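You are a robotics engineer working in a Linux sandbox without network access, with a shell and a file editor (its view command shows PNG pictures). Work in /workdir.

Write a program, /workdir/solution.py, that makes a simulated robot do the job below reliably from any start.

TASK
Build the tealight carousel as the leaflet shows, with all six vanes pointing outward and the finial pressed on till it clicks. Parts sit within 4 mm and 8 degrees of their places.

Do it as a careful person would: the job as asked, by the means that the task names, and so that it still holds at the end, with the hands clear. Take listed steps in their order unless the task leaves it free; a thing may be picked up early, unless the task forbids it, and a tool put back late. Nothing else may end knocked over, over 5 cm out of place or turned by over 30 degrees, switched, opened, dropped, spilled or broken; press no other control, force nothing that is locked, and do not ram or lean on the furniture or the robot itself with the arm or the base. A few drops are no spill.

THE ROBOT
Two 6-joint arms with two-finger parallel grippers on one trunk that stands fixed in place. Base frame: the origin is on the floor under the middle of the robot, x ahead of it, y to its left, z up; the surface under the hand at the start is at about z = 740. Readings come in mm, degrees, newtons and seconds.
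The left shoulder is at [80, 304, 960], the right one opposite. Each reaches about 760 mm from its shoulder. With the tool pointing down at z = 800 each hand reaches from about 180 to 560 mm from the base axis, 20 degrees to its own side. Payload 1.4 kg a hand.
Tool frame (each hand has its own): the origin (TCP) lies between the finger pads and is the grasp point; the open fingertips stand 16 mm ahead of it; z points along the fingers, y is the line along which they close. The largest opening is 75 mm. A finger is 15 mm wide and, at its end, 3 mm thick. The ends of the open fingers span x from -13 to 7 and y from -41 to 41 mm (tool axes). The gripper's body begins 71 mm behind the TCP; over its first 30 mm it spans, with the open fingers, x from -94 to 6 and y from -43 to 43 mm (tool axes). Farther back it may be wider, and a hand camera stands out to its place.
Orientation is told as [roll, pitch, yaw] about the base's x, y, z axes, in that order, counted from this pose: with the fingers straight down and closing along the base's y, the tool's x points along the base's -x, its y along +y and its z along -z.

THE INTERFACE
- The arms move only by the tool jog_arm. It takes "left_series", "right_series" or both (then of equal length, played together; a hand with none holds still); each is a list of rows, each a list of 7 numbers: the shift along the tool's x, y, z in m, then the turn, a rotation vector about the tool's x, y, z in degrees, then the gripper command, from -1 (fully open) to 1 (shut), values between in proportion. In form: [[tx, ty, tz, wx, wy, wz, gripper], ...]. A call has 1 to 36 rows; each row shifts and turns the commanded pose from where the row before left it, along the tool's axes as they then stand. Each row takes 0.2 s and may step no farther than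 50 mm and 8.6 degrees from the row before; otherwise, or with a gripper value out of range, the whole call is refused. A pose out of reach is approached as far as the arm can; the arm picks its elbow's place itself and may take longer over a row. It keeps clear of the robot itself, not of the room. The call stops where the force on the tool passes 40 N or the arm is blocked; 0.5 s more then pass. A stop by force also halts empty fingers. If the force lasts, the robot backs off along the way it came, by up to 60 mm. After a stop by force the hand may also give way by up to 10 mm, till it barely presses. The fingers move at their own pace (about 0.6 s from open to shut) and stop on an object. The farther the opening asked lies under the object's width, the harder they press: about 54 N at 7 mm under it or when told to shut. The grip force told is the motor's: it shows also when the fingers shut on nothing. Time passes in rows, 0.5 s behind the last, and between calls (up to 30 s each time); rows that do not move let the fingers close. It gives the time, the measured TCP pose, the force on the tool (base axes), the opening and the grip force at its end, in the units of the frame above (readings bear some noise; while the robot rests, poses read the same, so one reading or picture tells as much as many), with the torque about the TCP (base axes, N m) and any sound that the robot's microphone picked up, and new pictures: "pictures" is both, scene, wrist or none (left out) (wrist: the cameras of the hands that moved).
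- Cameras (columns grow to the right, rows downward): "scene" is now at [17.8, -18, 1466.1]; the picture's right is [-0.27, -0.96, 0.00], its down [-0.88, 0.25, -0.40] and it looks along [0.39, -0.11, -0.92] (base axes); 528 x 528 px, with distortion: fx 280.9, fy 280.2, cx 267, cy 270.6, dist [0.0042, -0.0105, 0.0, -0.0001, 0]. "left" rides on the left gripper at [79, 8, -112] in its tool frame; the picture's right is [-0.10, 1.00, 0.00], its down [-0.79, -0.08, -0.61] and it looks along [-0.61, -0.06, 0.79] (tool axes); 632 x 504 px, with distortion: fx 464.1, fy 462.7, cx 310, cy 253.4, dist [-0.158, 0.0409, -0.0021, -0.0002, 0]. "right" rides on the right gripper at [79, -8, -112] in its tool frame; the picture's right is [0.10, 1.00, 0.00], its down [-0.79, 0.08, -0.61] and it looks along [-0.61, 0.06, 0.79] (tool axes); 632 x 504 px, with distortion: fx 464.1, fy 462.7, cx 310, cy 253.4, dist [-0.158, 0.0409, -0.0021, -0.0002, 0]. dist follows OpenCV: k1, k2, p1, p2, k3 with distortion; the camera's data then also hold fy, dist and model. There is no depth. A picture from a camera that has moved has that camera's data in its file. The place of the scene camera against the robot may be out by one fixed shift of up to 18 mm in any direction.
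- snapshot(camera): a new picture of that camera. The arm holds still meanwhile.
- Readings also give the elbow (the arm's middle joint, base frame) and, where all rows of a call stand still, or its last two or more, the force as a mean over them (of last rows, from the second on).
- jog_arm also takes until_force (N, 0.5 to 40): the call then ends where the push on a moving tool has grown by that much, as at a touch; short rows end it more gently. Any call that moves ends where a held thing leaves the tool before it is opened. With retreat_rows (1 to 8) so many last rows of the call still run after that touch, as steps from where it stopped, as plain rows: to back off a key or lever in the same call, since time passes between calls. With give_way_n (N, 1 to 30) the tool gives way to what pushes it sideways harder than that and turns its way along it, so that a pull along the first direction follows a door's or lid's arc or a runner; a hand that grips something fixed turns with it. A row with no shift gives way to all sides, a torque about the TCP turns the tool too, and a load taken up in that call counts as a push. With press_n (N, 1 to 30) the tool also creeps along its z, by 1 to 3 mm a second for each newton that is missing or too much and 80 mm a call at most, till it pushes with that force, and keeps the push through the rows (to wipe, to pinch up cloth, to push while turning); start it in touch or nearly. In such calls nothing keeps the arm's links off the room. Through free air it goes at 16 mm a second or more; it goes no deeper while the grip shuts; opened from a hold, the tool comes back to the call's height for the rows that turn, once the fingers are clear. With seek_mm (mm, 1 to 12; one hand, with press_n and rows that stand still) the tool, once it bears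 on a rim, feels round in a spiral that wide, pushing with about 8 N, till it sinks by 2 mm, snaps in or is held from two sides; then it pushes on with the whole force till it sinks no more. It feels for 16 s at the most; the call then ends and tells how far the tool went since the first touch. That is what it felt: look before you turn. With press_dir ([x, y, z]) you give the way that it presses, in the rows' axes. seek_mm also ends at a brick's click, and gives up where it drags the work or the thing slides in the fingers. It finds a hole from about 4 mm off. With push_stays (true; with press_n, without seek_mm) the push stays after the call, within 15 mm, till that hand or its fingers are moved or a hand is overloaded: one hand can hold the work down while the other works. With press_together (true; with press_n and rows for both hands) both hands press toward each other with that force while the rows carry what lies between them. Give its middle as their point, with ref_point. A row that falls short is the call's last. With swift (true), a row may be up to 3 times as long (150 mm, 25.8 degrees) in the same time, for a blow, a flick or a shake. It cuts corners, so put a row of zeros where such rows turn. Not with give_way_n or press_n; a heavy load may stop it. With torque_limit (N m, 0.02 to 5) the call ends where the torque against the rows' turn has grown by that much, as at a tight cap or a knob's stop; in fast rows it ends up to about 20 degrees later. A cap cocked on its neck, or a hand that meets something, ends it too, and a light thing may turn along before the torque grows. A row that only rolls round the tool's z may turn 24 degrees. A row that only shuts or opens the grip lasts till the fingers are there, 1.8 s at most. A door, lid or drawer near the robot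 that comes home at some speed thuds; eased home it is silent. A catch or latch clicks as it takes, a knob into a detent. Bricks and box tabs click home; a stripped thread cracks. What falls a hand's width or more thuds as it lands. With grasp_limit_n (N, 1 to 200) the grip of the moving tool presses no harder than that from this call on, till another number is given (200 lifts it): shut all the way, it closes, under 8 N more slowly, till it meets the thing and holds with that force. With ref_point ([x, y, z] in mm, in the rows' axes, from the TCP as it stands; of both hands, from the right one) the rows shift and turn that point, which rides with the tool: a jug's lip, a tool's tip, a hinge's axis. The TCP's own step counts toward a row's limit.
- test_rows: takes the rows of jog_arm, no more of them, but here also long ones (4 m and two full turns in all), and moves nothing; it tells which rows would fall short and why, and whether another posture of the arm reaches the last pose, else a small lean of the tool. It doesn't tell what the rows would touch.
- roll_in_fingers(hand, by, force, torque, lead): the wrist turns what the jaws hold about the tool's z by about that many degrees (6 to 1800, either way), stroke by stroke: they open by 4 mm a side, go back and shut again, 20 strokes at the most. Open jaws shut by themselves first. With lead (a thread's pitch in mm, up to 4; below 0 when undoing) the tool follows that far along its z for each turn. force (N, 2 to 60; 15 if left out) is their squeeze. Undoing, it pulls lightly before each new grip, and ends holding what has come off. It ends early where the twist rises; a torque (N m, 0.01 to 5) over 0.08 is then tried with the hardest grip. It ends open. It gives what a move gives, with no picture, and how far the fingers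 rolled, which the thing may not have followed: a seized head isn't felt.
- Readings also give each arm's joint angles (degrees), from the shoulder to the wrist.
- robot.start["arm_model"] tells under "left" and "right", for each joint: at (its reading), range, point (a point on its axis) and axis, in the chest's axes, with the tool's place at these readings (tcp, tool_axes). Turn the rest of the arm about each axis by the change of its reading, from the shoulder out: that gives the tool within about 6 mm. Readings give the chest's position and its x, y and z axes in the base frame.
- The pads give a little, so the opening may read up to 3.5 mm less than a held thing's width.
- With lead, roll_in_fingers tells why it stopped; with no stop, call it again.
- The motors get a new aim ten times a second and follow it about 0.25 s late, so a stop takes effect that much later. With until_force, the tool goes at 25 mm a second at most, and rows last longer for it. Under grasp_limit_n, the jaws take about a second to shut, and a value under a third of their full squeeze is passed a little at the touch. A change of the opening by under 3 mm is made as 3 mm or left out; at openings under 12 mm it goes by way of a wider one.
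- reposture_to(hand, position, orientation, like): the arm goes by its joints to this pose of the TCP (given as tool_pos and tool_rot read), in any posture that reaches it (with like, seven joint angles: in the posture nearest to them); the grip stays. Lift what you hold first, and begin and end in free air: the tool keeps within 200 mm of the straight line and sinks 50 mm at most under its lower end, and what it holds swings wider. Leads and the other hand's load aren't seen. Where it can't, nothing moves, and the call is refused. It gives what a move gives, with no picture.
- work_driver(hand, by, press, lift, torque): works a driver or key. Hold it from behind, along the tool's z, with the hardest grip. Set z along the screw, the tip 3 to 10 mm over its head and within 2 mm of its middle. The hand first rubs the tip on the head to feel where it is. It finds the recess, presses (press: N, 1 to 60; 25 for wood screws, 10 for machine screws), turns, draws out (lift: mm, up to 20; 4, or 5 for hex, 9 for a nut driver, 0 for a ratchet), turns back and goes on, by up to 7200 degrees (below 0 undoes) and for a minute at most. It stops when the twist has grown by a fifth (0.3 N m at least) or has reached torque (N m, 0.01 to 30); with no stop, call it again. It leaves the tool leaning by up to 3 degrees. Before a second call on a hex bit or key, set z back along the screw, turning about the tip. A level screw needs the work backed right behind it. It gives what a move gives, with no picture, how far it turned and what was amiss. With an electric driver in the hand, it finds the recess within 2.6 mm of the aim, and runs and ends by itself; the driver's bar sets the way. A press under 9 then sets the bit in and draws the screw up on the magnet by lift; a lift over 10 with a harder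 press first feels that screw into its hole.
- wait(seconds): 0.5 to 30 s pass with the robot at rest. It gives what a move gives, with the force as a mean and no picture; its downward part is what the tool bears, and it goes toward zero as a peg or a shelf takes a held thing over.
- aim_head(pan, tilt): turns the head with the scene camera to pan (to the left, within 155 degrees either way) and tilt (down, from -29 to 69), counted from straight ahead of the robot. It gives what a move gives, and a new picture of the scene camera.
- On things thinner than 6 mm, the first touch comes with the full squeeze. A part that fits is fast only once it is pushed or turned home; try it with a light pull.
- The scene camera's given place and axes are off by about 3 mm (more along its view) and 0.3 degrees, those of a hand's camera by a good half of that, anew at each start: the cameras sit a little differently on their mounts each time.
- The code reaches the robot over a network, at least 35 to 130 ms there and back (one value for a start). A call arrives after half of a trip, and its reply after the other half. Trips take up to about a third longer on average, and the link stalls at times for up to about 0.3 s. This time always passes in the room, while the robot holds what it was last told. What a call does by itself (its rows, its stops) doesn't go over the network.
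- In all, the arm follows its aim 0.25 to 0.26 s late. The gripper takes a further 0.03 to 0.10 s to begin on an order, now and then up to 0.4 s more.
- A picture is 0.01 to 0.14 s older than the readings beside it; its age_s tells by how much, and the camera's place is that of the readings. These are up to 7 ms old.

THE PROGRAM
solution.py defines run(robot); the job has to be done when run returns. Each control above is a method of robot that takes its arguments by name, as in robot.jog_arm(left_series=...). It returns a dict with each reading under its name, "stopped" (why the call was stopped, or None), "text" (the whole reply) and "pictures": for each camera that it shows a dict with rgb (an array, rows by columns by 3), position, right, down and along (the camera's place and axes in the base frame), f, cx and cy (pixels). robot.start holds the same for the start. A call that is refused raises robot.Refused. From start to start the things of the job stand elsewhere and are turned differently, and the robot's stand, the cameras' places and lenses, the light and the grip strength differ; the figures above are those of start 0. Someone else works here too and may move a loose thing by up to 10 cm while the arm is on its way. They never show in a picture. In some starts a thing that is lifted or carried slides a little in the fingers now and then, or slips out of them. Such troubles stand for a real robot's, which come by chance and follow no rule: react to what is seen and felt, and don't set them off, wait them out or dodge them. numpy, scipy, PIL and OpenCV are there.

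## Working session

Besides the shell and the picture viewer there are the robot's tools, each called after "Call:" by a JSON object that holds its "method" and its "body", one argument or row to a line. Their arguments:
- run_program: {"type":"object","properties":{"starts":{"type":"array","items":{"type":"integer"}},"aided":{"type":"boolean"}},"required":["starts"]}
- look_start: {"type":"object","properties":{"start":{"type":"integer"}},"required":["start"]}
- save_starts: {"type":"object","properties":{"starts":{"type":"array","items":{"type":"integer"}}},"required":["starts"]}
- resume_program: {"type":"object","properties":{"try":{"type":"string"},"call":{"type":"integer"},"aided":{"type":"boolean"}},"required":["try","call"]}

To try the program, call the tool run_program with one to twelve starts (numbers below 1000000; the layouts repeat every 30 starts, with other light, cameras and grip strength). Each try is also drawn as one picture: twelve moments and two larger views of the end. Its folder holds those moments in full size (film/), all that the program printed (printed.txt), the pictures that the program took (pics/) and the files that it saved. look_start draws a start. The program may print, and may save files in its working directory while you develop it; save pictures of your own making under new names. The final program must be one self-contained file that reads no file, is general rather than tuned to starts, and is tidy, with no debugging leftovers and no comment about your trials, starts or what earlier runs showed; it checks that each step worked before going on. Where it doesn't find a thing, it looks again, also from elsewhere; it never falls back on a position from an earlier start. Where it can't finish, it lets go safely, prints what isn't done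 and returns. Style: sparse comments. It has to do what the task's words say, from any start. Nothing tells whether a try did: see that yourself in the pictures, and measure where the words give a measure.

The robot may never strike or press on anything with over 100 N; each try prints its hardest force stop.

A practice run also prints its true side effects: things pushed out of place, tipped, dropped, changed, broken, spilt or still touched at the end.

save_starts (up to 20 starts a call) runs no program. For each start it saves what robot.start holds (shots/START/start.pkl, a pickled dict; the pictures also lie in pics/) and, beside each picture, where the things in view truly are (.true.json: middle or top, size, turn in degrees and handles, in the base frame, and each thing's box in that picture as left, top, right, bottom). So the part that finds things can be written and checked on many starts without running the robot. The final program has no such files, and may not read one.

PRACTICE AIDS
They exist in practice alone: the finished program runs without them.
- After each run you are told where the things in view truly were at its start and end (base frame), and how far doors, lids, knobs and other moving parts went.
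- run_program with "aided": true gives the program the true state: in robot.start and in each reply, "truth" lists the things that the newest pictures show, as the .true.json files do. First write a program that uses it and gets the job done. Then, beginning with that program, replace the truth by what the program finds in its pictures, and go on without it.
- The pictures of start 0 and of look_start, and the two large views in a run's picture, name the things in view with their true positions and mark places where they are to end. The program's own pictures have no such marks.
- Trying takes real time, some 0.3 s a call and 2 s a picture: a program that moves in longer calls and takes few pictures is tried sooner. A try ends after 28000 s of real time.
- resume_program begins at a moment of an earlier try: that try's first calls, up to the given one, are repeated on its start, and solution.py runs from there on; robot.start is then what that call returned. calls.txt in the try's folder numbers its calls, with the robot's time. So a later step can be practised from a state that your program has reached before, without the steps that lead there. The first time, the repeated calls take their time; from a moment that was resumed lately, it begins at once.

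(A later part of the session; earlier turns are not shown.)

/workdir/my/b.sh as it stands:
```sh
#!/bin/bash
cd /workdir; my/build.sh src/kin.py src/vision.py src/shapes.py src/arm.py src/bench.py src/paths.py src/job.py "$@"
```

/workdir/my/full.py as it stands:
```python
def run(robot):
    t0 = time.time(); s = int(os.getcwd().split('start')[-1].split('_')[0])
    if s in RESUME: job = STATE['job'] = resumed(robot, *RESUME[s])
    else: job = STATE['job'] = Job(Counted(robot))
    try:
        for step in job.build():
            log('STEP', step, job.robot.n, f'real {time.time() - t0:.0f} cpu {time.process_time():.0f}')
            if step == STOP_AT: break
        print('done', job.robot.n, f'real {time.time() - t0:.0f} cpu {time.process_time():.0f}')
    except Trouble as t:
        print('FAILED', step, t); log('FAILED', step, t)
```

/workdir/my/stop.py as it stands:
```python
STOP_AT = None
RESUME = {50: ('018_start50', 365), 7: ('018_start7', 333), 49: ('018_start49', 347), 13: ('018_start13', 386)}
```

```bash
cd /workdir && wc -l src/*.py my/harness.py my/stop.py my/full.py my/b.sh && cat src/job.py
```

```text
   192 src/arm.py
   346 src/bench.py
   523 src/job.py
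   153 src/kin.py
   104 src/paths.py
   179 src/shapes.py
   398 src/vision.py
   110 my/harness.py
     2 my/stop.py
    11 my/full.py
     2 my/b.sh
  2020 total
class Grip:
    """How a kind of part is held: which point of the fingers meets it at what height, and from which sides."""

    def __init__(self, depth, height, width, leans, best, force=200, lift=30, hover=(70, 0), spare=26,
                 turns=range(0, 360, 10), offsets=(0,), sways=(0,)):
        self.width, self.force, self.lift, self.hover, self.opening = width, force, lift, hover, min(width + spare, 60)
        self.poses, self.costs = [], []
        for turn, lean, offset, sway in itertools.product(turns, leans, offsets, sways):
            pinch = shift(0, offset, height(lean) if callable(height) else height) @ pose(ry(sway))
            self.poses.append(pinch @ pointing(turn, lean) @ shift(0.3 * (10 - depth), 0, -depth))
            self.costs.append(0.4 * abs(lean - best) + 0.5 * abs(sway))
        self.poses, self.costs = np.array(self.poses), np.array(self.costs)

    def before(self, grasp, share=1.0):
        return shift(z=share * self.hover[1]) @ grasp @ shift(z=-share * self.hover[0])


def below(top):
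    """The lowest grip on a long part that leaves its top clear of the gripper's body."""
    return lambda lean: top + 8 - 64 / math.cos(math.radians(lean))


GRIPS = {
    TEALIGHT: Grip(12, 13.8, 38, range(0, 45, 5), 10, force=25),
    TURNTABLE: Grip(2, below(PIN_TOP), 8.8, range(10, 65, 5), 15, lift=40),
    POST: Grip(2, 126, 14, range(10, 50, 5), 15, lift=40),
    BEAM: Grip(10, 6, 26, range(-20, 45, 10), 10, hover=(20, 45), spare=18, turns=(-90, 90), offsets=(-30, 30), sways=range(-30, 31, 5)),
    HUB: Grip(7, 30, 22, range(0, 45, 5), 15),
    VANE: Grip(10, 13, 13, range(0, 45, 5), 15, lift=40, hover=(15, 45), turns=(0,)),
    FINIAL: Grip(7, 15, 19, range(10, 50, 5), 15),
}


class Seat:
    """Where a part belongs on another, the heights at which it has to pass a rim, and how it may be turned."""

    def __init__(self, kind, parent, local, gates, turns=range(0, 360, 10), guides=None, swing=None):
        """Guides are the rods that make up the rim at each height; swing is the heading to leave the hub at."""
        self.kind, self.parent, self.local, self.gates = kind, parent, local, gates
        self.guides, self.swing = guides or {}, swing
        self.depth = max(gates, default=0)
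        self.turns = np.array([spin(turn) for turn in turns])

    @property
    def pose(self):
        return self.local if self.parent is None else self.parent.pose @ self.local

    def offset(self, part):
        return (inv(self.pose) @ part.pose)[:3, 3]

    def middle(self, gate):
        """Where the part has to be to pass a rim."""
        rods = [apply(inv(self.pose) @ rod.pose, (0, 0, BEAM_HEIGHT + gate)) for rod in self.guides.get(gate, ())]
        return np.r_[np.mean(rods or [np.zeros(3)], axis=0)[:2], gate]

    def rims(self):
        """Points that a camera should see while the part goes in."""
        centres = [(*self.offset(rod)[:2], gate) for gate, rods in self.guides.items() for rod in rods]
        centres = centres or [(0, 0, self.depth + self.kind.skin[:, 2].min())]
        return apply(self.pose, [rz(a) @ [14, 0, z] + at for at in centres for a in range(0, 360, 45) for z in (2, 12)])

    def swung(self, share=1.0):
        """The motion that turns the hub to its heading."""
        hub = self.parent.pose
        return hub @ spin(share * wrap(self.swing - heading(hub))) @ inv(hub)


class Job:
    def __init__(self, robot):
        self.robot = robot
        self.arms = [Arm(robot, side) for side in ("left", "right")]
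        self.arms[0].partner, self.arms[1].partner = self.arms[::-1]
        self.bench = Bench(self.arms)
        self.spots, self.doubted = [], []
        self.attempt, self.random = 0, np.random.default_rng(0)

    def note(self, *args):
        pass

    def travel(self, arm, goal):
        if np.abs(goal - arm.q).max() < 0.5:
            return
        path = Room(self.bench, arm).route(goal)
        if path is None:
            self.park(arm.partner)
            path = Room(self.bench, arm).route(goal)
        if path is None:
            raise Trouble(f"the {arm.side} arm finds no way")
        arm.follow(path)

    def visit(self, arm, goal):
        """Takes an empty hand to a posture from which it is to look."""
        self.travel(arm, goal)
        if arm.opening < WIDE_OPEN - 3:
            arm.fingers(WIDE_OPEN)

    def station(self, arm, inward, lean=10):
        """A posture high above the bench, swung so many degrees towards the other arm."""
        swing = inward if arm.side == "right" else -inward
        place = arm.chain.foot + rz(swing) @ [235, 0, 0]
        return arm.chain.ik(pointing(swing, lean, (place[0], place[1], self.bench.height + 290)))

    def park(self, arm):
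        goal = self.station(arm, -25)
        if np.abs(goal - arm.q).max() > 3:
            path = Room(self.bench, arm).route(goal)
            if path is None:
                raise Trouble(f"the {arm.side} arm finds no way back")
            arm.follow(path)

    def make_way(self, arm, poses):
        """Parks the other arm if it is near to these poses of the hand."""
        if Room(self.bench, arm).apart(*arm.balls(arm.joints_for(poses), WIDE_OPEN, arm.load())).min() < 20:
            self.park(arm.partner)

    def scan(self, arm, goal, doubtful=()):
        """Looks for missing parts from one posture, and returns the known ones that it saw; doubtful ones may be dropped."""
        bench = self.bench
        self.visit(arm, goal)
        fit = bench.look([arm], focus=doubtful)
        if bench.parts and not bench.sighted(fit, arm):
            return []
        seen = [part for part in bench.parts if bench.found(fit, part)]
        for part in doubtful:
            if bench.missed(fit, part) and part.loose:
                bench.lose(part)
        bench.discover(arm, fit.views[0][0])
        return seen or bench.parts[:1]

    def stations(self):
        left, right = self.arms
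        for lean, step in ((10, 0), (24, 12), (0, -12), (17, 6)):
            for arm, angles in ((right, (25, 0, -25, -48)), (left, (45, 20, -5))):
                for angle in angles:
                    yield arm, self.station(arm, angle + step, lean)

    def survey(self):
        """Looks over the bench with both hands until every part has been seen from two places."""
        bench, sure = self.bench, set()
        for number, (arm, goal) in enumerate(self.stations()):
            seen = self.scan(arm, goal, [part for part in bench.parts if part not in sure])
            if seen:
                sure.update(seen)
                bench.regauge(arm)
            self.note('survey', arm.side, goal[0], [k.name for k in self.bench.missing()], [p.kind.name for p in bench.parts if p not in sure])
            if not bench.missing() and (sure.issuperset(bench.parts) or number > 12):
                return bench.measure_area()
        raise Trouble("not found: " + ", ".join(kind.name for kind in bench.missing()))

    def glance(self, arm, goal):
        try:
            self.scan(arm, goal)
        except Trouble:
            arm.resync(0)

    def search(self, near):
        """Looks for a lost part, first around the place where it was last known."""
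        bench = self.bench
        ring = np.array([rz(a) @ [70, 0, 0] + [near[0], near[1], bench.height + 30] for a in range(0, 360, 45)])
        free = sorted((arm for arm in self.arms if not arm.held), key=lambda arm: np.linalg.norm(arm.pose[:3, 3] - near))
        eye = None
        for arm in free * 2:
            goal = Room(bench, arm).viewpoint(ring, eye, (340, 420)) if bench.missing() else None
            if goal is not None:
                self.glance(arm, goal)
                eye = arm.eye
        for arm, goal in self.stations():
            if arm in free and bench.missing():
                self.glance(arm, goal)
        if bench.missing():
            raise Trouble("not found again: " + ", ".join(kind.name for kind in bench.missing()))

    def review(self, parts):
        """Looks at the parts from other sides until each has been found, and returns those that haven't."""
        bench, eye = self.bench, None
        for arm in [arm for arm in self.arms if not arm.held] * 2:
            points = np.vstack([apply(part.pose, part.kind.sparse[::6]) for part in parts])
            goal = Room(bench, arm).viewpoint(points, arm.eye if eye is None else eye, (270, 340, 420))
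            if goal is not None:
                self.visit(arm, goal)
                fit, eye = bench.look([arm], parts), arm.eye
                parts = [part for part in parts if not bench.found(fit, part)]
            if not parts:
                break
        return parts

    def ease(self, arm, poses):
        """The cost of each series of hand poses for the arm's joints; infinite where one is out of reach."""
        q = arm.joints_for(poses).reshape(*poses.shape[:-2], 6)
        margin = arm.chain.margin(q).min(0)
        strain = np.maximum(20 - margin, 0) + 0.7 * np.maximum(58 - q[..., 2].min(0), 0)
        return np.where(margin > 4, strain + 0.12 * (np.abs(q[0, ..., 5]) + np.abs(q[0, ..., 4] - 90)), np.inf)

    def clear(self, room, poses, opening):
        q = room.arm.joints_for(poses[:3])
        return room.clearance(np.vstack([q, (q[0] + q[1:]) / 2]), opening).min()

    def placings(self, seat, grasps):
        """For each turn in the seat and each grasp: the hand's pose when seated, hovering, drawn back and swung round."""
        seated = (seat.pose @ seat.turns)[:, None] @ grasps
        poses = [seated, shift(z=seat.depth + 24) @ seated, seated @ shift(z=-40)]
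        return np.array(poses if seat.swing is None else poses + [seat.swung() @ T for T in poses[::2]])

    def choose_grasp(self, part, seat, at=None):
        """The cost, arm and grasp that suit both the part's place and its seat best, or None."""
        grip, options = GRIPS[part.kind], []
        grasps = (part.pose if at is None else at) @ grip.poses
        picks = np.array([grasps, shift(z=grip.lift) @ grasps, grip.before(grasps)])
        for arm in self.arms:
            costs = self.ease(arm, picks) + grip.costs + 3 * max(self.attempt - 1, 0) * self.random.random(len(grasps))
            usable = np.nonzero(np.isfinite(costs))[0]
            if len(usable):
                places = self.placings(seat, grip.poses[usable])
                totals = self.ease(arm, places) + costs[usable]
                room = Room(self.bench, arm, [part], alone=True)
                options += [(totals[t, k], room, usable[k], places[:, t, k]) for t, k in zip(*np.nonzero(np.isfinite(totals)))]
        best, gaps, tried = None, {}, 0
        for cost, room, k, places in sorted(options, key=lambda option: option[0]):
            if tried > 250 or (best and best[0] < cost):
                break
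            if (room, k) not in gaps:
                gaps[room, k] = self.clear(room, picks[:, k], grip.opening)
            if gaps[room, k] > 0:
                tried += 1
                gap = min(gaps[room, k], self.clear(room, places, grip.width + 12))
                if gap > 0 and (best is None or cost + 2 * max(6 - gap, 0) < best[0]):
                    best = cost + 2 * max(6 - gap, 0), room.arm, grip.poses[k]
        return best

    def choose_turn(self, arm, seat):
        """The cost, turn in the seat and hand poses that suit the held part best, or None."""
        places = self.placings(seat, inv(arm.held.local)[None])[:, :, 0]
        costs, room = np.minimum(self.ease(arm, places), 100), Room(self.bench, arm, alone=True)
        margins = arm.chain.margin(arm.joints_for(places).reshape(len(places), -1, 6)).min(0)
        options = []
        for k in np.nonzero(margins > -2)[0]:
            gap = self.clear(room, places[:, k], arm.opening + 12)
            if gap > -6:
                options.append((costs[k] + 3 * max(8 - gap, 0) + 5 * max(4 - margins[k], 0), seat.turns[k], places[:, k]))
        return min(options, key=lambda option: option[0], default=None)

    def halts(self, seat):
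        """Free places on the bench where a part for the seat can be set down and gripped anew."""
        kind, bench, turns = seat.kind, self.bench, [heading(turn) for turn in seat.turns]
        if kind.holder:
            taken = [part.pose[:2, 3] for part in bench.all(kind) if part.loose]
            free = [holder for holder in bench.all(kind.holder) if all(math.dist(holder.pose[:2, 3], at) > 10 for at in taken)]
            return [Seat(kind, holder, np.eye(4), [15.6 if kind is VANE else 14], turns) for holder in free]
        level = [spot for spot in self.spots if abs(spot[2, 3] - bench.height - kind.standing[2, 3]) < 4]
        return [Seat(kind, None, spot, [], turns) for spot in level if bench.vacant(kind, spot)]

    def detour(self, part, seat):
        """Sets a part down where it can be gripped in a way that suits the seat; tells if there is such a place."""
        options = []
        for halt in self.halts(seat):
            first = self.choose_turn(part.parent, halt) if part.held else self.choose_grasp(part, halt)
            second = first and self.choose_grasp(part, seat, halt.pose)
            if second:
                options.append((first[0] + second[0], first, halt))
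        if options:
            _, first, halt = min(options, key=lambda option: option[0])
            self.place(part.parent if part.held else self.lift(self.grab(part, *first[1:])), halt)
            part.attach(None, part.pose)
        return bool(options)

    def fetch(self, seat):
        """Has a part ready in a hand for the seat, and returns that arm."""
        for arm in self.arms:
            if arm.held and not ((self.attempt == 3 or not self.choose_turn(arm, seat)) and self.detour(arm.held, seat)):
                return arm
        for _ in range(2):
            loose = sorted((part for part in self.bench.all(seat.kind) if part.loose), key=lambda part: part.pose[0, 3])
            for part in loose:
                choice = self.choose_grasp(part, seat)
                if choice:
                    return self.lift(self.grab(part, *choice[1:]))
            if not any(self.detour(part, seat) for part in loose):
                break
        raise Trouble(f"the {seat.kind.name} can't be reached")

    def check(self, arm, part):
        """Looks at a part that is about to be gripped."""
        fit = self.bench.look([arm], focus=[part])
        self.bench.refind(fit)
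        if part.loose and part in self.bench.parts and self.bench.missed(fit, part):
            self.bench.lose(part)
        if part not in self.bench.parts or self.bench.missed(fit, part):
            raise Trouble(f"the {part.kind.name} is not where it was")

    def grab(self, part, arm, grasp):
        grip = GRIPS[part.kind]
        self.note('GRASP', part.kind.name, arm.side, tilt(grasp @ pose(DOWN)), heading(part.pose @ grasp @ pose(DOWN)))
        arm.fingers(grip.opening)
        self.make_way(arm, np.array([part.pose @ grasp, shift(z=grip.lift) @ part.pose @ grasp, grip.before(part.pose @ grasp)]))
        self.travel(arm, arm.joints_for(grip.before(part.pose @ grasp)))
        self.check(arm, part)
        arm.line(grip.before(part.pose @ grasp, 0.4))
        self.check(arm, part)
        for _ in range(4):
            arm.reach(part.pose @ grasp, grip.before(part.pose @ grasp, 0.35), 1.6)
            self.check(arm, part)
            miss = (arm.pose - part.pose @ grasp)[:3, 3]
            if np.linalg.norm(miss) < 3 and miss[2] > -2:
                break
        else:
            raise Trouble(f"the hand doesn't get to the {part.kind.name}")
        local, place = inv(arm.pose) @ part.pose, shift(*part.pose[:3, 3]) @ spin(heading(part.pose))
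        arm.fingers(0, grasp_limit_n=grip.force)
        self.note('opening', arm.opening, miss)
        if not arm.holds(part) or arm.opening > grip.width + 5:
            raise Trouble(f"the fingers missed the {part.kind.name}")
        if part.holder:
            part.holder = None
            self.bench.parts.append(Part(part.kind.holder, place))
        elif part.loose and not part.kind.holder:
            self.spots.append(place)
        local[1, 3] -= apply(local, grasp[:3, 3])[1]
        arm.held = part
        part.attach(arm, local)
        return arm

    def lift(self, arm):
        arm.line(shift(z=GRIPS[arm.held.kind].lift) @ arm.pose, pace=6)
        self.bench.look([arm], [arm.held])
        return arm

    def watch(self, arm, points, poses):
        """Brings the other hand's camera to where it sees the points from the side, clear of these hand poses."""
        other = arm.partner
        goal = Room(self.bench, other, ahead=arm.joints_for(poses)).viewpoint(points, arm.eye)
        if goal is None:
            return [arm]
        if np.abs(goal - other.q).max() > 3:
            self.visit(other, goal)
        return [arm, other]

    def hand_at(self, arm, seat, turn, offset):
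        return seat.pose @ shift(*offset) @ turn @ inv(arm.held.local)

    def inspect(self, eyes, seat, touched=False):
        fit = self.bench.look(eyes, self.bench.frame_parts() if touched else (), [seat.parent] if seat.parent else [])
        if seat.parent and self.bench.missed(fit, seat.parent):
            self.doubted = [seat.parent]
            raise Trouble(f"the {seat.parent.kind.name} is not where it was")

    def place(self, arm, seat):
        part, choice = arm.held, self.choose_turn(arm, seat)
        if not choice:
            raise Trouble(f"the {part.kind.name}'s seat is out of reach")
        _, turn, poses = choice
        self.make_way(arm, poses)
        self.travel(arm, arm.joints_for(shift(z=4) @ poses[1]))
        eyes = self.watch(arm, seat.rims(), poses)
        self.inspect(eyes, seat)
        self.note('hover', offset_of(part, seat), len(eyes))
        self.insert(arm, seat, turn, eyes)
        if part.kind is FINIAL and seat.parent and not arm.press(part.local[:3, 3], range(8, 37, 4)):
            raise Trouble("the finial doesn't click")
        return self.let_go(arm, seat, turn, eyes)

    def insert(self, arm, seat, turn, eyes):
        """Taps the part lightly on each rim, correcting by sight, until it has slipped past; then lowers it home."""
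        part, taps = arm.held, 0

        def hand(offset):
            return self.hand_at(arm, seat, turn, offset)

        while True:
            height = seat.offset(part)[2]
            ahead = [gate for gate in seat.gates if height > gate - 1.6]
            if not ahead:
                break
            if taps > 8 + len(seat.gates):
                raise Trouble(f"the {part.kind.name} doesn't go in")
            gate = ahead[0]
            room = min([23] + [passed - gate - 7 for passed in seat.gates if passed > gate])
            if gate < seat.depth and height > gate + room:
                self.sink(arm, seat, turn, seat.middle(gate) + [0, 0, room - 4])
                self.inspect(eyes, seat, True)
            arm.reach(hand(seat.middle(gate) + [0, 0, 6]), hand(seat.middle(gate) + [0, 0, room]), 1.3, part.local[:3, 3], 3)
            self.inspect(eyes, seat, height < gate + 3 or gate < seat.depth)
            self.note('poised', gate, offset_of(part, seat), seat.middle(gate))
            aim = seat.middle(gate) + rz(137 * taps) @ [0.6 * (taps > len(seat.gates)), 0, 0]
            arm.approach(hand(aim - [0, 0, 3.5]), hand(aim + [0, 0, 14]), part.local[:3, 3])
            self.note('tap', seat.offset(part) - aim, arm.force)
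            self.inspect(eyes, seat, True)
            self.note('seen', gate, offset_of(part, seat), seat.middle(gate))
            taps += 1
        for push in (1.5, 4, 7):
            self.sink(arm, seat, turn, (0, 0, 0), push)
            self.inspect(eyes, seat, True)
            self.note('sunk', offset_of(part, seat))
            if seat.offset(part)[2] < (4.5 if part.kind is FINIAL and seat.parent else 1.5):
                return
        if seat.offset(part)[2] > 0.6 * min(seat.gates, default=8):
            raise Trouble(f"the {part.kind.name} doesn't go home")

    def sink(self, arm, seat, turn, goal, push=0.0):
        """Lowers the part in steps as long as it follows, aiming at last so far below the goal."""
        part = arm.held
        for _ in range(14):
            before = seat.offset(part)[2]
            arm.line(self.hand_at(arm, seat, turn, (*goal[:2], max(before - 8, goal[2]) - push)), pace=3, free=False)
            now = seat.offset(part)
            self.note('sink', now, arm.force)
            if now[2] < goal[2] + 1 or now[2] > before - 1:
                break

    def steer(self, arm, seat, eyes):
        """With a part held in the hub, turns the hub to its heading and stands the frame upright."""
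        hub, base = seat.parent, self.bench.all(BASE)[0]
        for _ in range(4):
            upright = base.pose @ shift(z=HOLE_FLOOR + SHOULDER) @ spin(seat.swing - heading(base.pose))
            lean, by = (upright - hub.pose)[:3, 3] * [1, 1, 0], wrap(seat.swing - heading(hub.pose))
            self.note('STEER', lean, by, offset_of(arm.held, seat), truly(self.robot))
            if np.linalg.norm(lean) < 2 and abs(by) < 2:
                return
            righting = pose(upright[:3, :3] @ (hub.pose @ spin(by))[:3, :3].T, hub.pose[:3, 3] + lean + [0, 0, RAISE - seat.offset(arm.held)[2] if seat.kind is VANE else 0]) @ shift(*-hub.pose[:3, 3])
            shares = np.linspace(0, 1, int(abs(by) / 10) + 2)[1:]
            arm.follow(arm.joints_for(np.array([righting @ seat.swung(share) @ arm.pose for share in shares])), pace=6, free=False)
            self.bench.repose(hub, hub.local @ spin(by))
            fit = self.bench.look(eyes, self.bench.frame_parts())
            if self.bench.missed(fit, hub):
                return

    def let_go(self, arm, seat, turn, eyes):
        part, bench = arm.held, self.bench
        if seat.swing is not None:
            self.steer(arm, seat, eyes)
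        arm.held = None
        part.attach(seat.parent, seat.local @ turn)
        arm.fingers(arm.opening + 14)
        arm.line(arm.pose @ shift(z=-40), pace=8)
        fit = bench.look(eyes, [part, *(bench.frame_parts() if part.wobbly else ())])
        self.note('END', offset_of(part, seat), fit.match(part), truly(self.robot))
        if not bench.found(fit, part) and self.review([part]):
            bench.lose(part)
            raise Trouble(f"the {part.kind.name} has left its seat")
        return part

    def withdraw(self):
        """Gets both hands clear of the parts after a step has gone wrong, and finds what has been lost."""
        bench = self.bench
        for arm in self.arms:
            if arm.held and not arm.holds(arm.held):
                bench.lose(arm.held)
            if not arm.held and arm.grip > 0.9:
                arm.fingers(arm.opening + 16)
            for _ in range(5):
                if Room(bench, arm, alone=True).gaps(arm.q, load=arm.load())[0, 0] > 10:
                    break
                arm.line(shift(z=25) @ arm.pose if arm.held else shift(z=10) @ arm.pose @ shift(z=-25), pace=6)
        if self.doubted:
            doubted, self.doubted = self.doubted, []
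            self.review(doubted)
        if bench.missing():
            self.search(bench.lost_at)

    def persist(self, step, *args):
        """Does a step, starting it afresh whenever it goes wrong."""
        for self.attempt in range(6):
            try:
                if self.attempt:
                    self.withdraw()
                return step(*args)
            except Trouble as trouble:
                self.note('TROUBLE', trouble)
                last = trouble
        raise last

    def fit(self, seat):
        return self.place(self.fetch(seat), seat)

    def fit_vane(self, hub, handy):
        """Sets a vane in the free socket that lies nearest to the handy bearing, and swings the next socket there."""
        base = self.bench.all(BASE)[0]
        taken = [round(heading(vane.local) / 60) % 6 for vane in self.bench.all(VANE) if vane.seated]
        turn = min((60 * k for k in range(6) if k not in taken), key=lambda turn: abs(wrap(heading(hub.pose) + turn + 10 - handy)))
        swing = handy - turn - 60
        if len(taken) == 5:
            swing += 38 + wrap(heading(base.pose) + 30 - swing - 38, 60)
        return self.fit(Seat(VANE, hub, spin(turn) @ shift(SOCKET_RADIUS, 0, SOCKET_TOP), [15.6], (0,), swing=swing))

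    def build(self):
        """Follows the leaflet, and yields the name of each step before it begins."""
        if not self.bench.parts:
            yield "finding the parts"
            self.survey()
        bench = self.bench
        base = bench.all(BASE)[0]

        def put(kind, parent, local, *args, **options):
            for part in bench.all(kind):
                if part.seated and np.allclose(part.home, local[:3, 3], atol=1):
                    return part
            return self.persist(self.fit, Seat(kind, parent, local, *args, **options))

        yield "tealights"
        for x, y in sorted(RINGS, key=lambda at: -apply(base.pose, (*at, 0))[0]):
            put(TEALIGHT, base, shift(x, y, SLAB), [6.2])
        yield "turntable"
        turntable = put(TURNTABLE, base, shift(z=HOLE_FLOOR), [14], (0, 120, 240))
        yield "posts"
        sides = sorted((-POST_SPAN, POST_SPAN), key=lambda y: apply(base.pose, (0, y, 0))[1])
        posts = [put(POST, base, shift(0, y, HOLE_FLOOR), [14]) for y in sides]
        yield "beam"
        guides = {PIN_TOP - BEAM_HEIGHT: [turntable], SHOULDER - BEAM_HEIGHT: [turntable], TENON: posts}
        put(BEAM, base, shift(z=HOLE_FLOOR + BEAM_HEIGHT), list(guides), (0, 180), guides)
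        yield "hub"
        x, y, _ = base.pose[:3, 3] - self.arms[1].chain.foot
        handy = math.degrees(math.atan2(y, x)) + HANDY
        hub = put(HUB, turntable, shift(z=SHOULDER), [PIN_TOP - SHOULDER], handy - heading(turntable.pose) + np.arange(0, 360, 60))
        yield "vanes"
        while not all(vane.seated for vane in bench.all(VANE)):
            self.persist(self.fit_vane, hub, handy)
        yield "finial"
        put(FINIAL, hub, shift(z=HUB_HEIGHT), [12], swing=heading(hub.pose) + wrap(heading(base.pose) + 30 - heading(hub.pose), 60))
        yield "clearing the hands"
        for arm in self.arms:
            self.persist(self.park, arm)


RAISE, HANDY = 1.0, 25
```

```bash
cd /workdir && cat my/harness.py my/stop.py my/full.py my/b.sh
```

```text
import pickle, os, time, sys
np.set_printoptions(precision=2, suppress=True, linewidth=200)
cv2.setNumThreads(1)
OUT = open('out.txt', 'w', buffering=1)
def log(*a):
    print(*[np.round(x, 2) if isinstance(x, (float, np.floating)) else x for x in a], file=OUT)
class Counted:
    def __init__(self, robot, n=0):
        self._r, self.n, self.start, self.truth, self.t = robot, n, robot.start, None, 0
        self.Refused = robot.Refused
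    def __getattr__(self, name):
        f = getattr(self._r, name)
        def call(**k):
            r = f(**k); self.n += 1
            if r.get('truth'): self.truth = {**(self.truth or {}), **{t['name']: t for t in r['truth']}}; self.fresh = [t['name'] for t in r['truth']]
            if r.get('stopped'): log('  STOPPED', self.n, r['stopped'])
            if name != 'snapshot':
                self.t = r.get('time', self.t)
                extra = [l for l in r['text'].split('\n') if not l.startswith(('time:', 'left_', 'right_', 'chest ', 'head pan')) and l.strip() and 'joints allow' not in l]
                if extra: log('  text', self.n, ' | '.join(extra)[:400])
            return r
        return call
def deg6(t): return t * [1, 1, 1, 57.3, 57.3, 57.3]
def overlay(fit, view):
    pic = view[0]; im = cv2.resize(pic.rgb[:, :, ::-1], None, fx=1.5, fy=1.5, interpolation=cv2.INTER_CUBIC)
    for n in fit.shapes:
        p = fit.samples(view, n)
        if not len(p): continue
        uv, nr, _ = fit.imaged(view, n, p); off, w = pic.find_edges(uv, nr, p[:, 6:], 1.5)
        for (u, v), o, ww in zip(uv, off, w):
            cv2.circle(im, (int(((u + 0.5) * 1.5 - 0.5) * 16), int(((v + 0.5) * 1.5 - 0.5) * 16)), 8, (0, 255, 0) if abs(o) < 0.8 and ww > 0.25 else (255, 0, 255), -1, cv2.LINE_AA, 4)
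    return im[::-1, ::-1]
STATE = {}
ALL = KINDS + [TURNTABLE.holder, POST.holder, VANE.holder]
def state_of(job):
    b = job.bench; names = {k: i for i, k in enumerate(ALL)}
    ref = lambda p: None if p is None else p.side if isinstance(p, Arm) else b.parts.index(p)
    arms = [{**{k: v for k, v in vars(a).items() if k not in ('robot', 'chain', 'held', 'reply', 'partner')}, 'chain': vars(a.chain), 'held': ref(a.held)} for a in job.arms]
    parts = [{**{k: v for k, v in vars(p).items() if k not in ('shape',)}, 'kind': names[p.kind], 'holder': p.holder is not None, 'parent': ref(p.parent)} for p in b.parts]
    fixtures = []
    return dict(arms=arms, parts=parts, fixtures=fixtures, bench={k: v for k, v in vars(b).items() if k not in ('arms', 'parts', 'fixtures')}, n=getattr(job.robot, 'n', 0), spots=job.spots)
def job_from(st, robot=None):
    job = Job.__new__(Job); job.robot = robot; job.arms = []; job.spots = st.get('spots', []); job.doubted = []; job.attempt = 0; job.random = np.random.default_rng(0)
    for d in st['arms']:
        a = Arm.__new__(Arm); vars(a).update(d); a.chain = Chain.__new__(Chain); vars(a.chain).update(d['chain']); a.robot = robot; job.arms.append(a)
    job.arms[0].partner, job.arms[1].partner = job.arms[::-1]
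    b = job.bench = Bench(job.arms); vars(b).update(st['bench']); b.axes = st['bench'].get('frame', b.axes) if 'axes' not in st['bench'] else b.axes
    job.spots = [s if np.ndim(s) == 2 else shift(*s, b.height) for s in job.spots]
    b.parts = [Part.__new__(Part) for _ in st['parts']]
    deref = lambda r: None if r is None else job.arms[r == 'right'] if isinstance(r, str) else b.parts[r]
    for p, d in zip(b.parts, st['parts']):
        vars(p).update({'home': d['rest'][:3, 3], **d}); p.kind = ALL[d['kind']]; p.shape = p.kind.shape; p.holder = p.kind.holder.shape if d['holder'] else None; p.parent = deref(d['parent'])
    for a in job.arms: a.held = deref(a.held)
    b.parts += [Part(KINDS[i].holder, shift(*T[:3, 3]) @ spin(heading(T))) for T, i in st['fixtures']]
    return job
def checkpoint(job, tag=''):
    pickle.dump(state_of(job), open(f'state_{job.robot.n}.pkl', 'wb'))
def resumed(robot, run, n):
    return job_from(pickle.load(open(f'/workdir/runs/{run}/state_{n}.pkl', 'rb')), Counted(robot, n))
_look = Bench.look
def traced_look(self, arms, unsure=(), focus=(), pictures=None, **k):
    job = STATE['job']; t0 = time.process_time()
    pictures = pictures or {arm: arm.picture() for arm in arms}
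    before = {a: a.pose for a in arms}; held = {a.held: a.held.local for a in self.arms if a.held}
    st = state_of(job); st['unsure'] = [self.parts.index(p) for p in unsure]
    st['focus'] = [self.parts.index(p) for p in focus]
    st['pictures'] = {a.side: {**{k: v for k, v in vars(p).items() if k not in ('soft', 'gradients', 'paints', 'rgb')}, 'png': cv2.imencode('.png', p.rgb)[1]} for a, p in pictures.items()}
    n = job.robot.n
    if STATE.get('keep', True): pickle.dump(st, open(f'look_{n}.pkl', 'wb'))
    fit = _look(self, arms, unsure, focus, pictures, **k)
    text = ''
    for i, (_, a, _) in enumerate(fit.views):
        h, c = np.sum([(0, 0)] + [s for (j, p), s in fit.scores.items() if j == i and not p.held], axis=0)
        d = deg6(twist(inv(before[a]) @ a.pose)); text += f' {a.side[0]} {h}/{c} d={np.linalg.norm(d[:3]):.1f}mm,{np.linalg.norm(d[3:]):.1f}°'
    for p, l in held.items(): text += f' held {fit.match(p)[0]:.2f}/{fit.match(p)[1]} {deg6(twist(l @ inv(p.local))).round(1)}'
    bad = [f'{p.kind.name}{self.parts.index(p)}:{fit.match(p)[0]:.2f}/{fit.match(p)[1]}' for p in self.parts if fit.match(p)[1] > 25 and fit.match(p)[0] < 0.6]
    log(f'  look {n}{text}', *bad, f'{time.process_time() - t0:.1f}s')
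    return fit
Bench.look = traced_look
Arm.note = lambda self, *a: log('     ', *a)
def job_note(self, *a):
    log('' if a[0] in ('GRASP', 'END', 'TROUBLE', 'STEER') else '   ', *a, f'[{self.robot.n} t={self.robot.t:.0f}]' if a[0] in ('GRASP', 'END', 'TROUBLE') else '')
    if a[0] in ('END', 'TROUBLE'): checkpoint(self)
    if a[0] == 'TROUBLE': print('TROUBLE', self.robot.n, a[1])
Job.note = job_note
Bench.note = lambda self, p, *a: log('      found' if a[-1] else '      reject', p.kind.name, p.pose[:2, 3].round(0), np.round(a[:-1], 2)) if a[-1] or a[0] > 0.55 else None
def truth_map(job, truth):
    t = [t for t in truth if t['name'] == 'carousel base'][0]
    M = pose(rz(wrap(t['yaw'] + 90, 180)), t['centre'][:2] + [749]); b = job.bench; b.height = 749.0
    L = [(BASE, 0, 0, 0)] + [(TEALIGHT, x, y, 0) for x in (-140, -68) for y in (165, 237)] + [(POST, -135, y, 0) for y in (310, 370)]
    L += [(TURNTABLE, 20, 330, 0), (HUB, 50, 195, 40), (FINIAL, 120, 270, 0), (BEAM, 125, -260, 0)] + [(VANE, x, y, 0) for x in (-150, -25) for y in (-180, -260, -340)]
    b.parts = [Part(k, M @ shift(x, y) @ spin(a) @ k.standing) for k, x, y, a in L]; b.measure_area()
def aided_start(robot):
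    job = STATE['job'] = Job(Counted(robot))
    s = int(os.getcwd().split('start')[-1]) % 30
    import json, glob
    truth_map(job, [t for f in glob.glob(f'/workdir/shots/{s}/pics/*.true.json') for t in json.load(open(f))['things']])
    for a, y in zip(job.arms, (-35, 0)):
        a.follow([a.joints_for(pointing(y, 0, np.r_[(a.chain.foot + rz(y) @ [235, 0, 0])[:2], 1010]))]); job.bench.look([a])
    return job
def offset_of(part, seat):
    T = inv(seat.pose) @ part.pose
    return f'off {T[:3, 3].round(2)} tilt {(T[:2, 2] * 57.3).round(2)} yaw {heading(T):.1f}'
def at_look(robot, run, n):
    job = STATE['job'] = job_from(pickle.load(open(f'/workdir/runs/{run}/look_{n}.pkl', 'rb')), Counted(robot, n))
    return job

def truly(robot, names=('top beam', 'spoked hub', 'tree turntable')):
    T = getattr(robot, 'truth', None) or {}
    return ' '.join(f"{n.split()[-1][:4]} {np.array(T[n]['centre'][:2])} {T[n]['yaw']}" for n in names if n in T and n in robot.fresh)
STOP_AT = None
RESUME = {50: ('018_start50', 365), 7: ('018_start7', 333), 49: ('018_start49', 347), 13: ('018_start13', 386)}
def run(robot):
    t0 = time.time(); s = int(os.getcwd().split('start')[-1].split('_')[0])
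    if s in RESUME: job = STATE['job'] = resumed(robot, *RESUME[s])
    else: job = STATE['job'] = Job(Counted(robot))
    try:
        for step in job.build():
            log('STEP', step, job.robot.n, f'real {time.time() - t0:.0f} cpu {time.process_time():.0f}')
            if step == STOP_AT: break
        print('done', job.robot.n, f'real {time.time() - t0:.0f} cpu {time.process_time():.0f}')
    except Trouble as t:
        print('FAILED', step, t); log('FAILED', step, t)
#!/bin/bash
cd /workdir; my/build.sh src/kin.py src/vision.py src/shapes.py src/arm.py src/bench.py src/paths.py src/job.py "$@"
```

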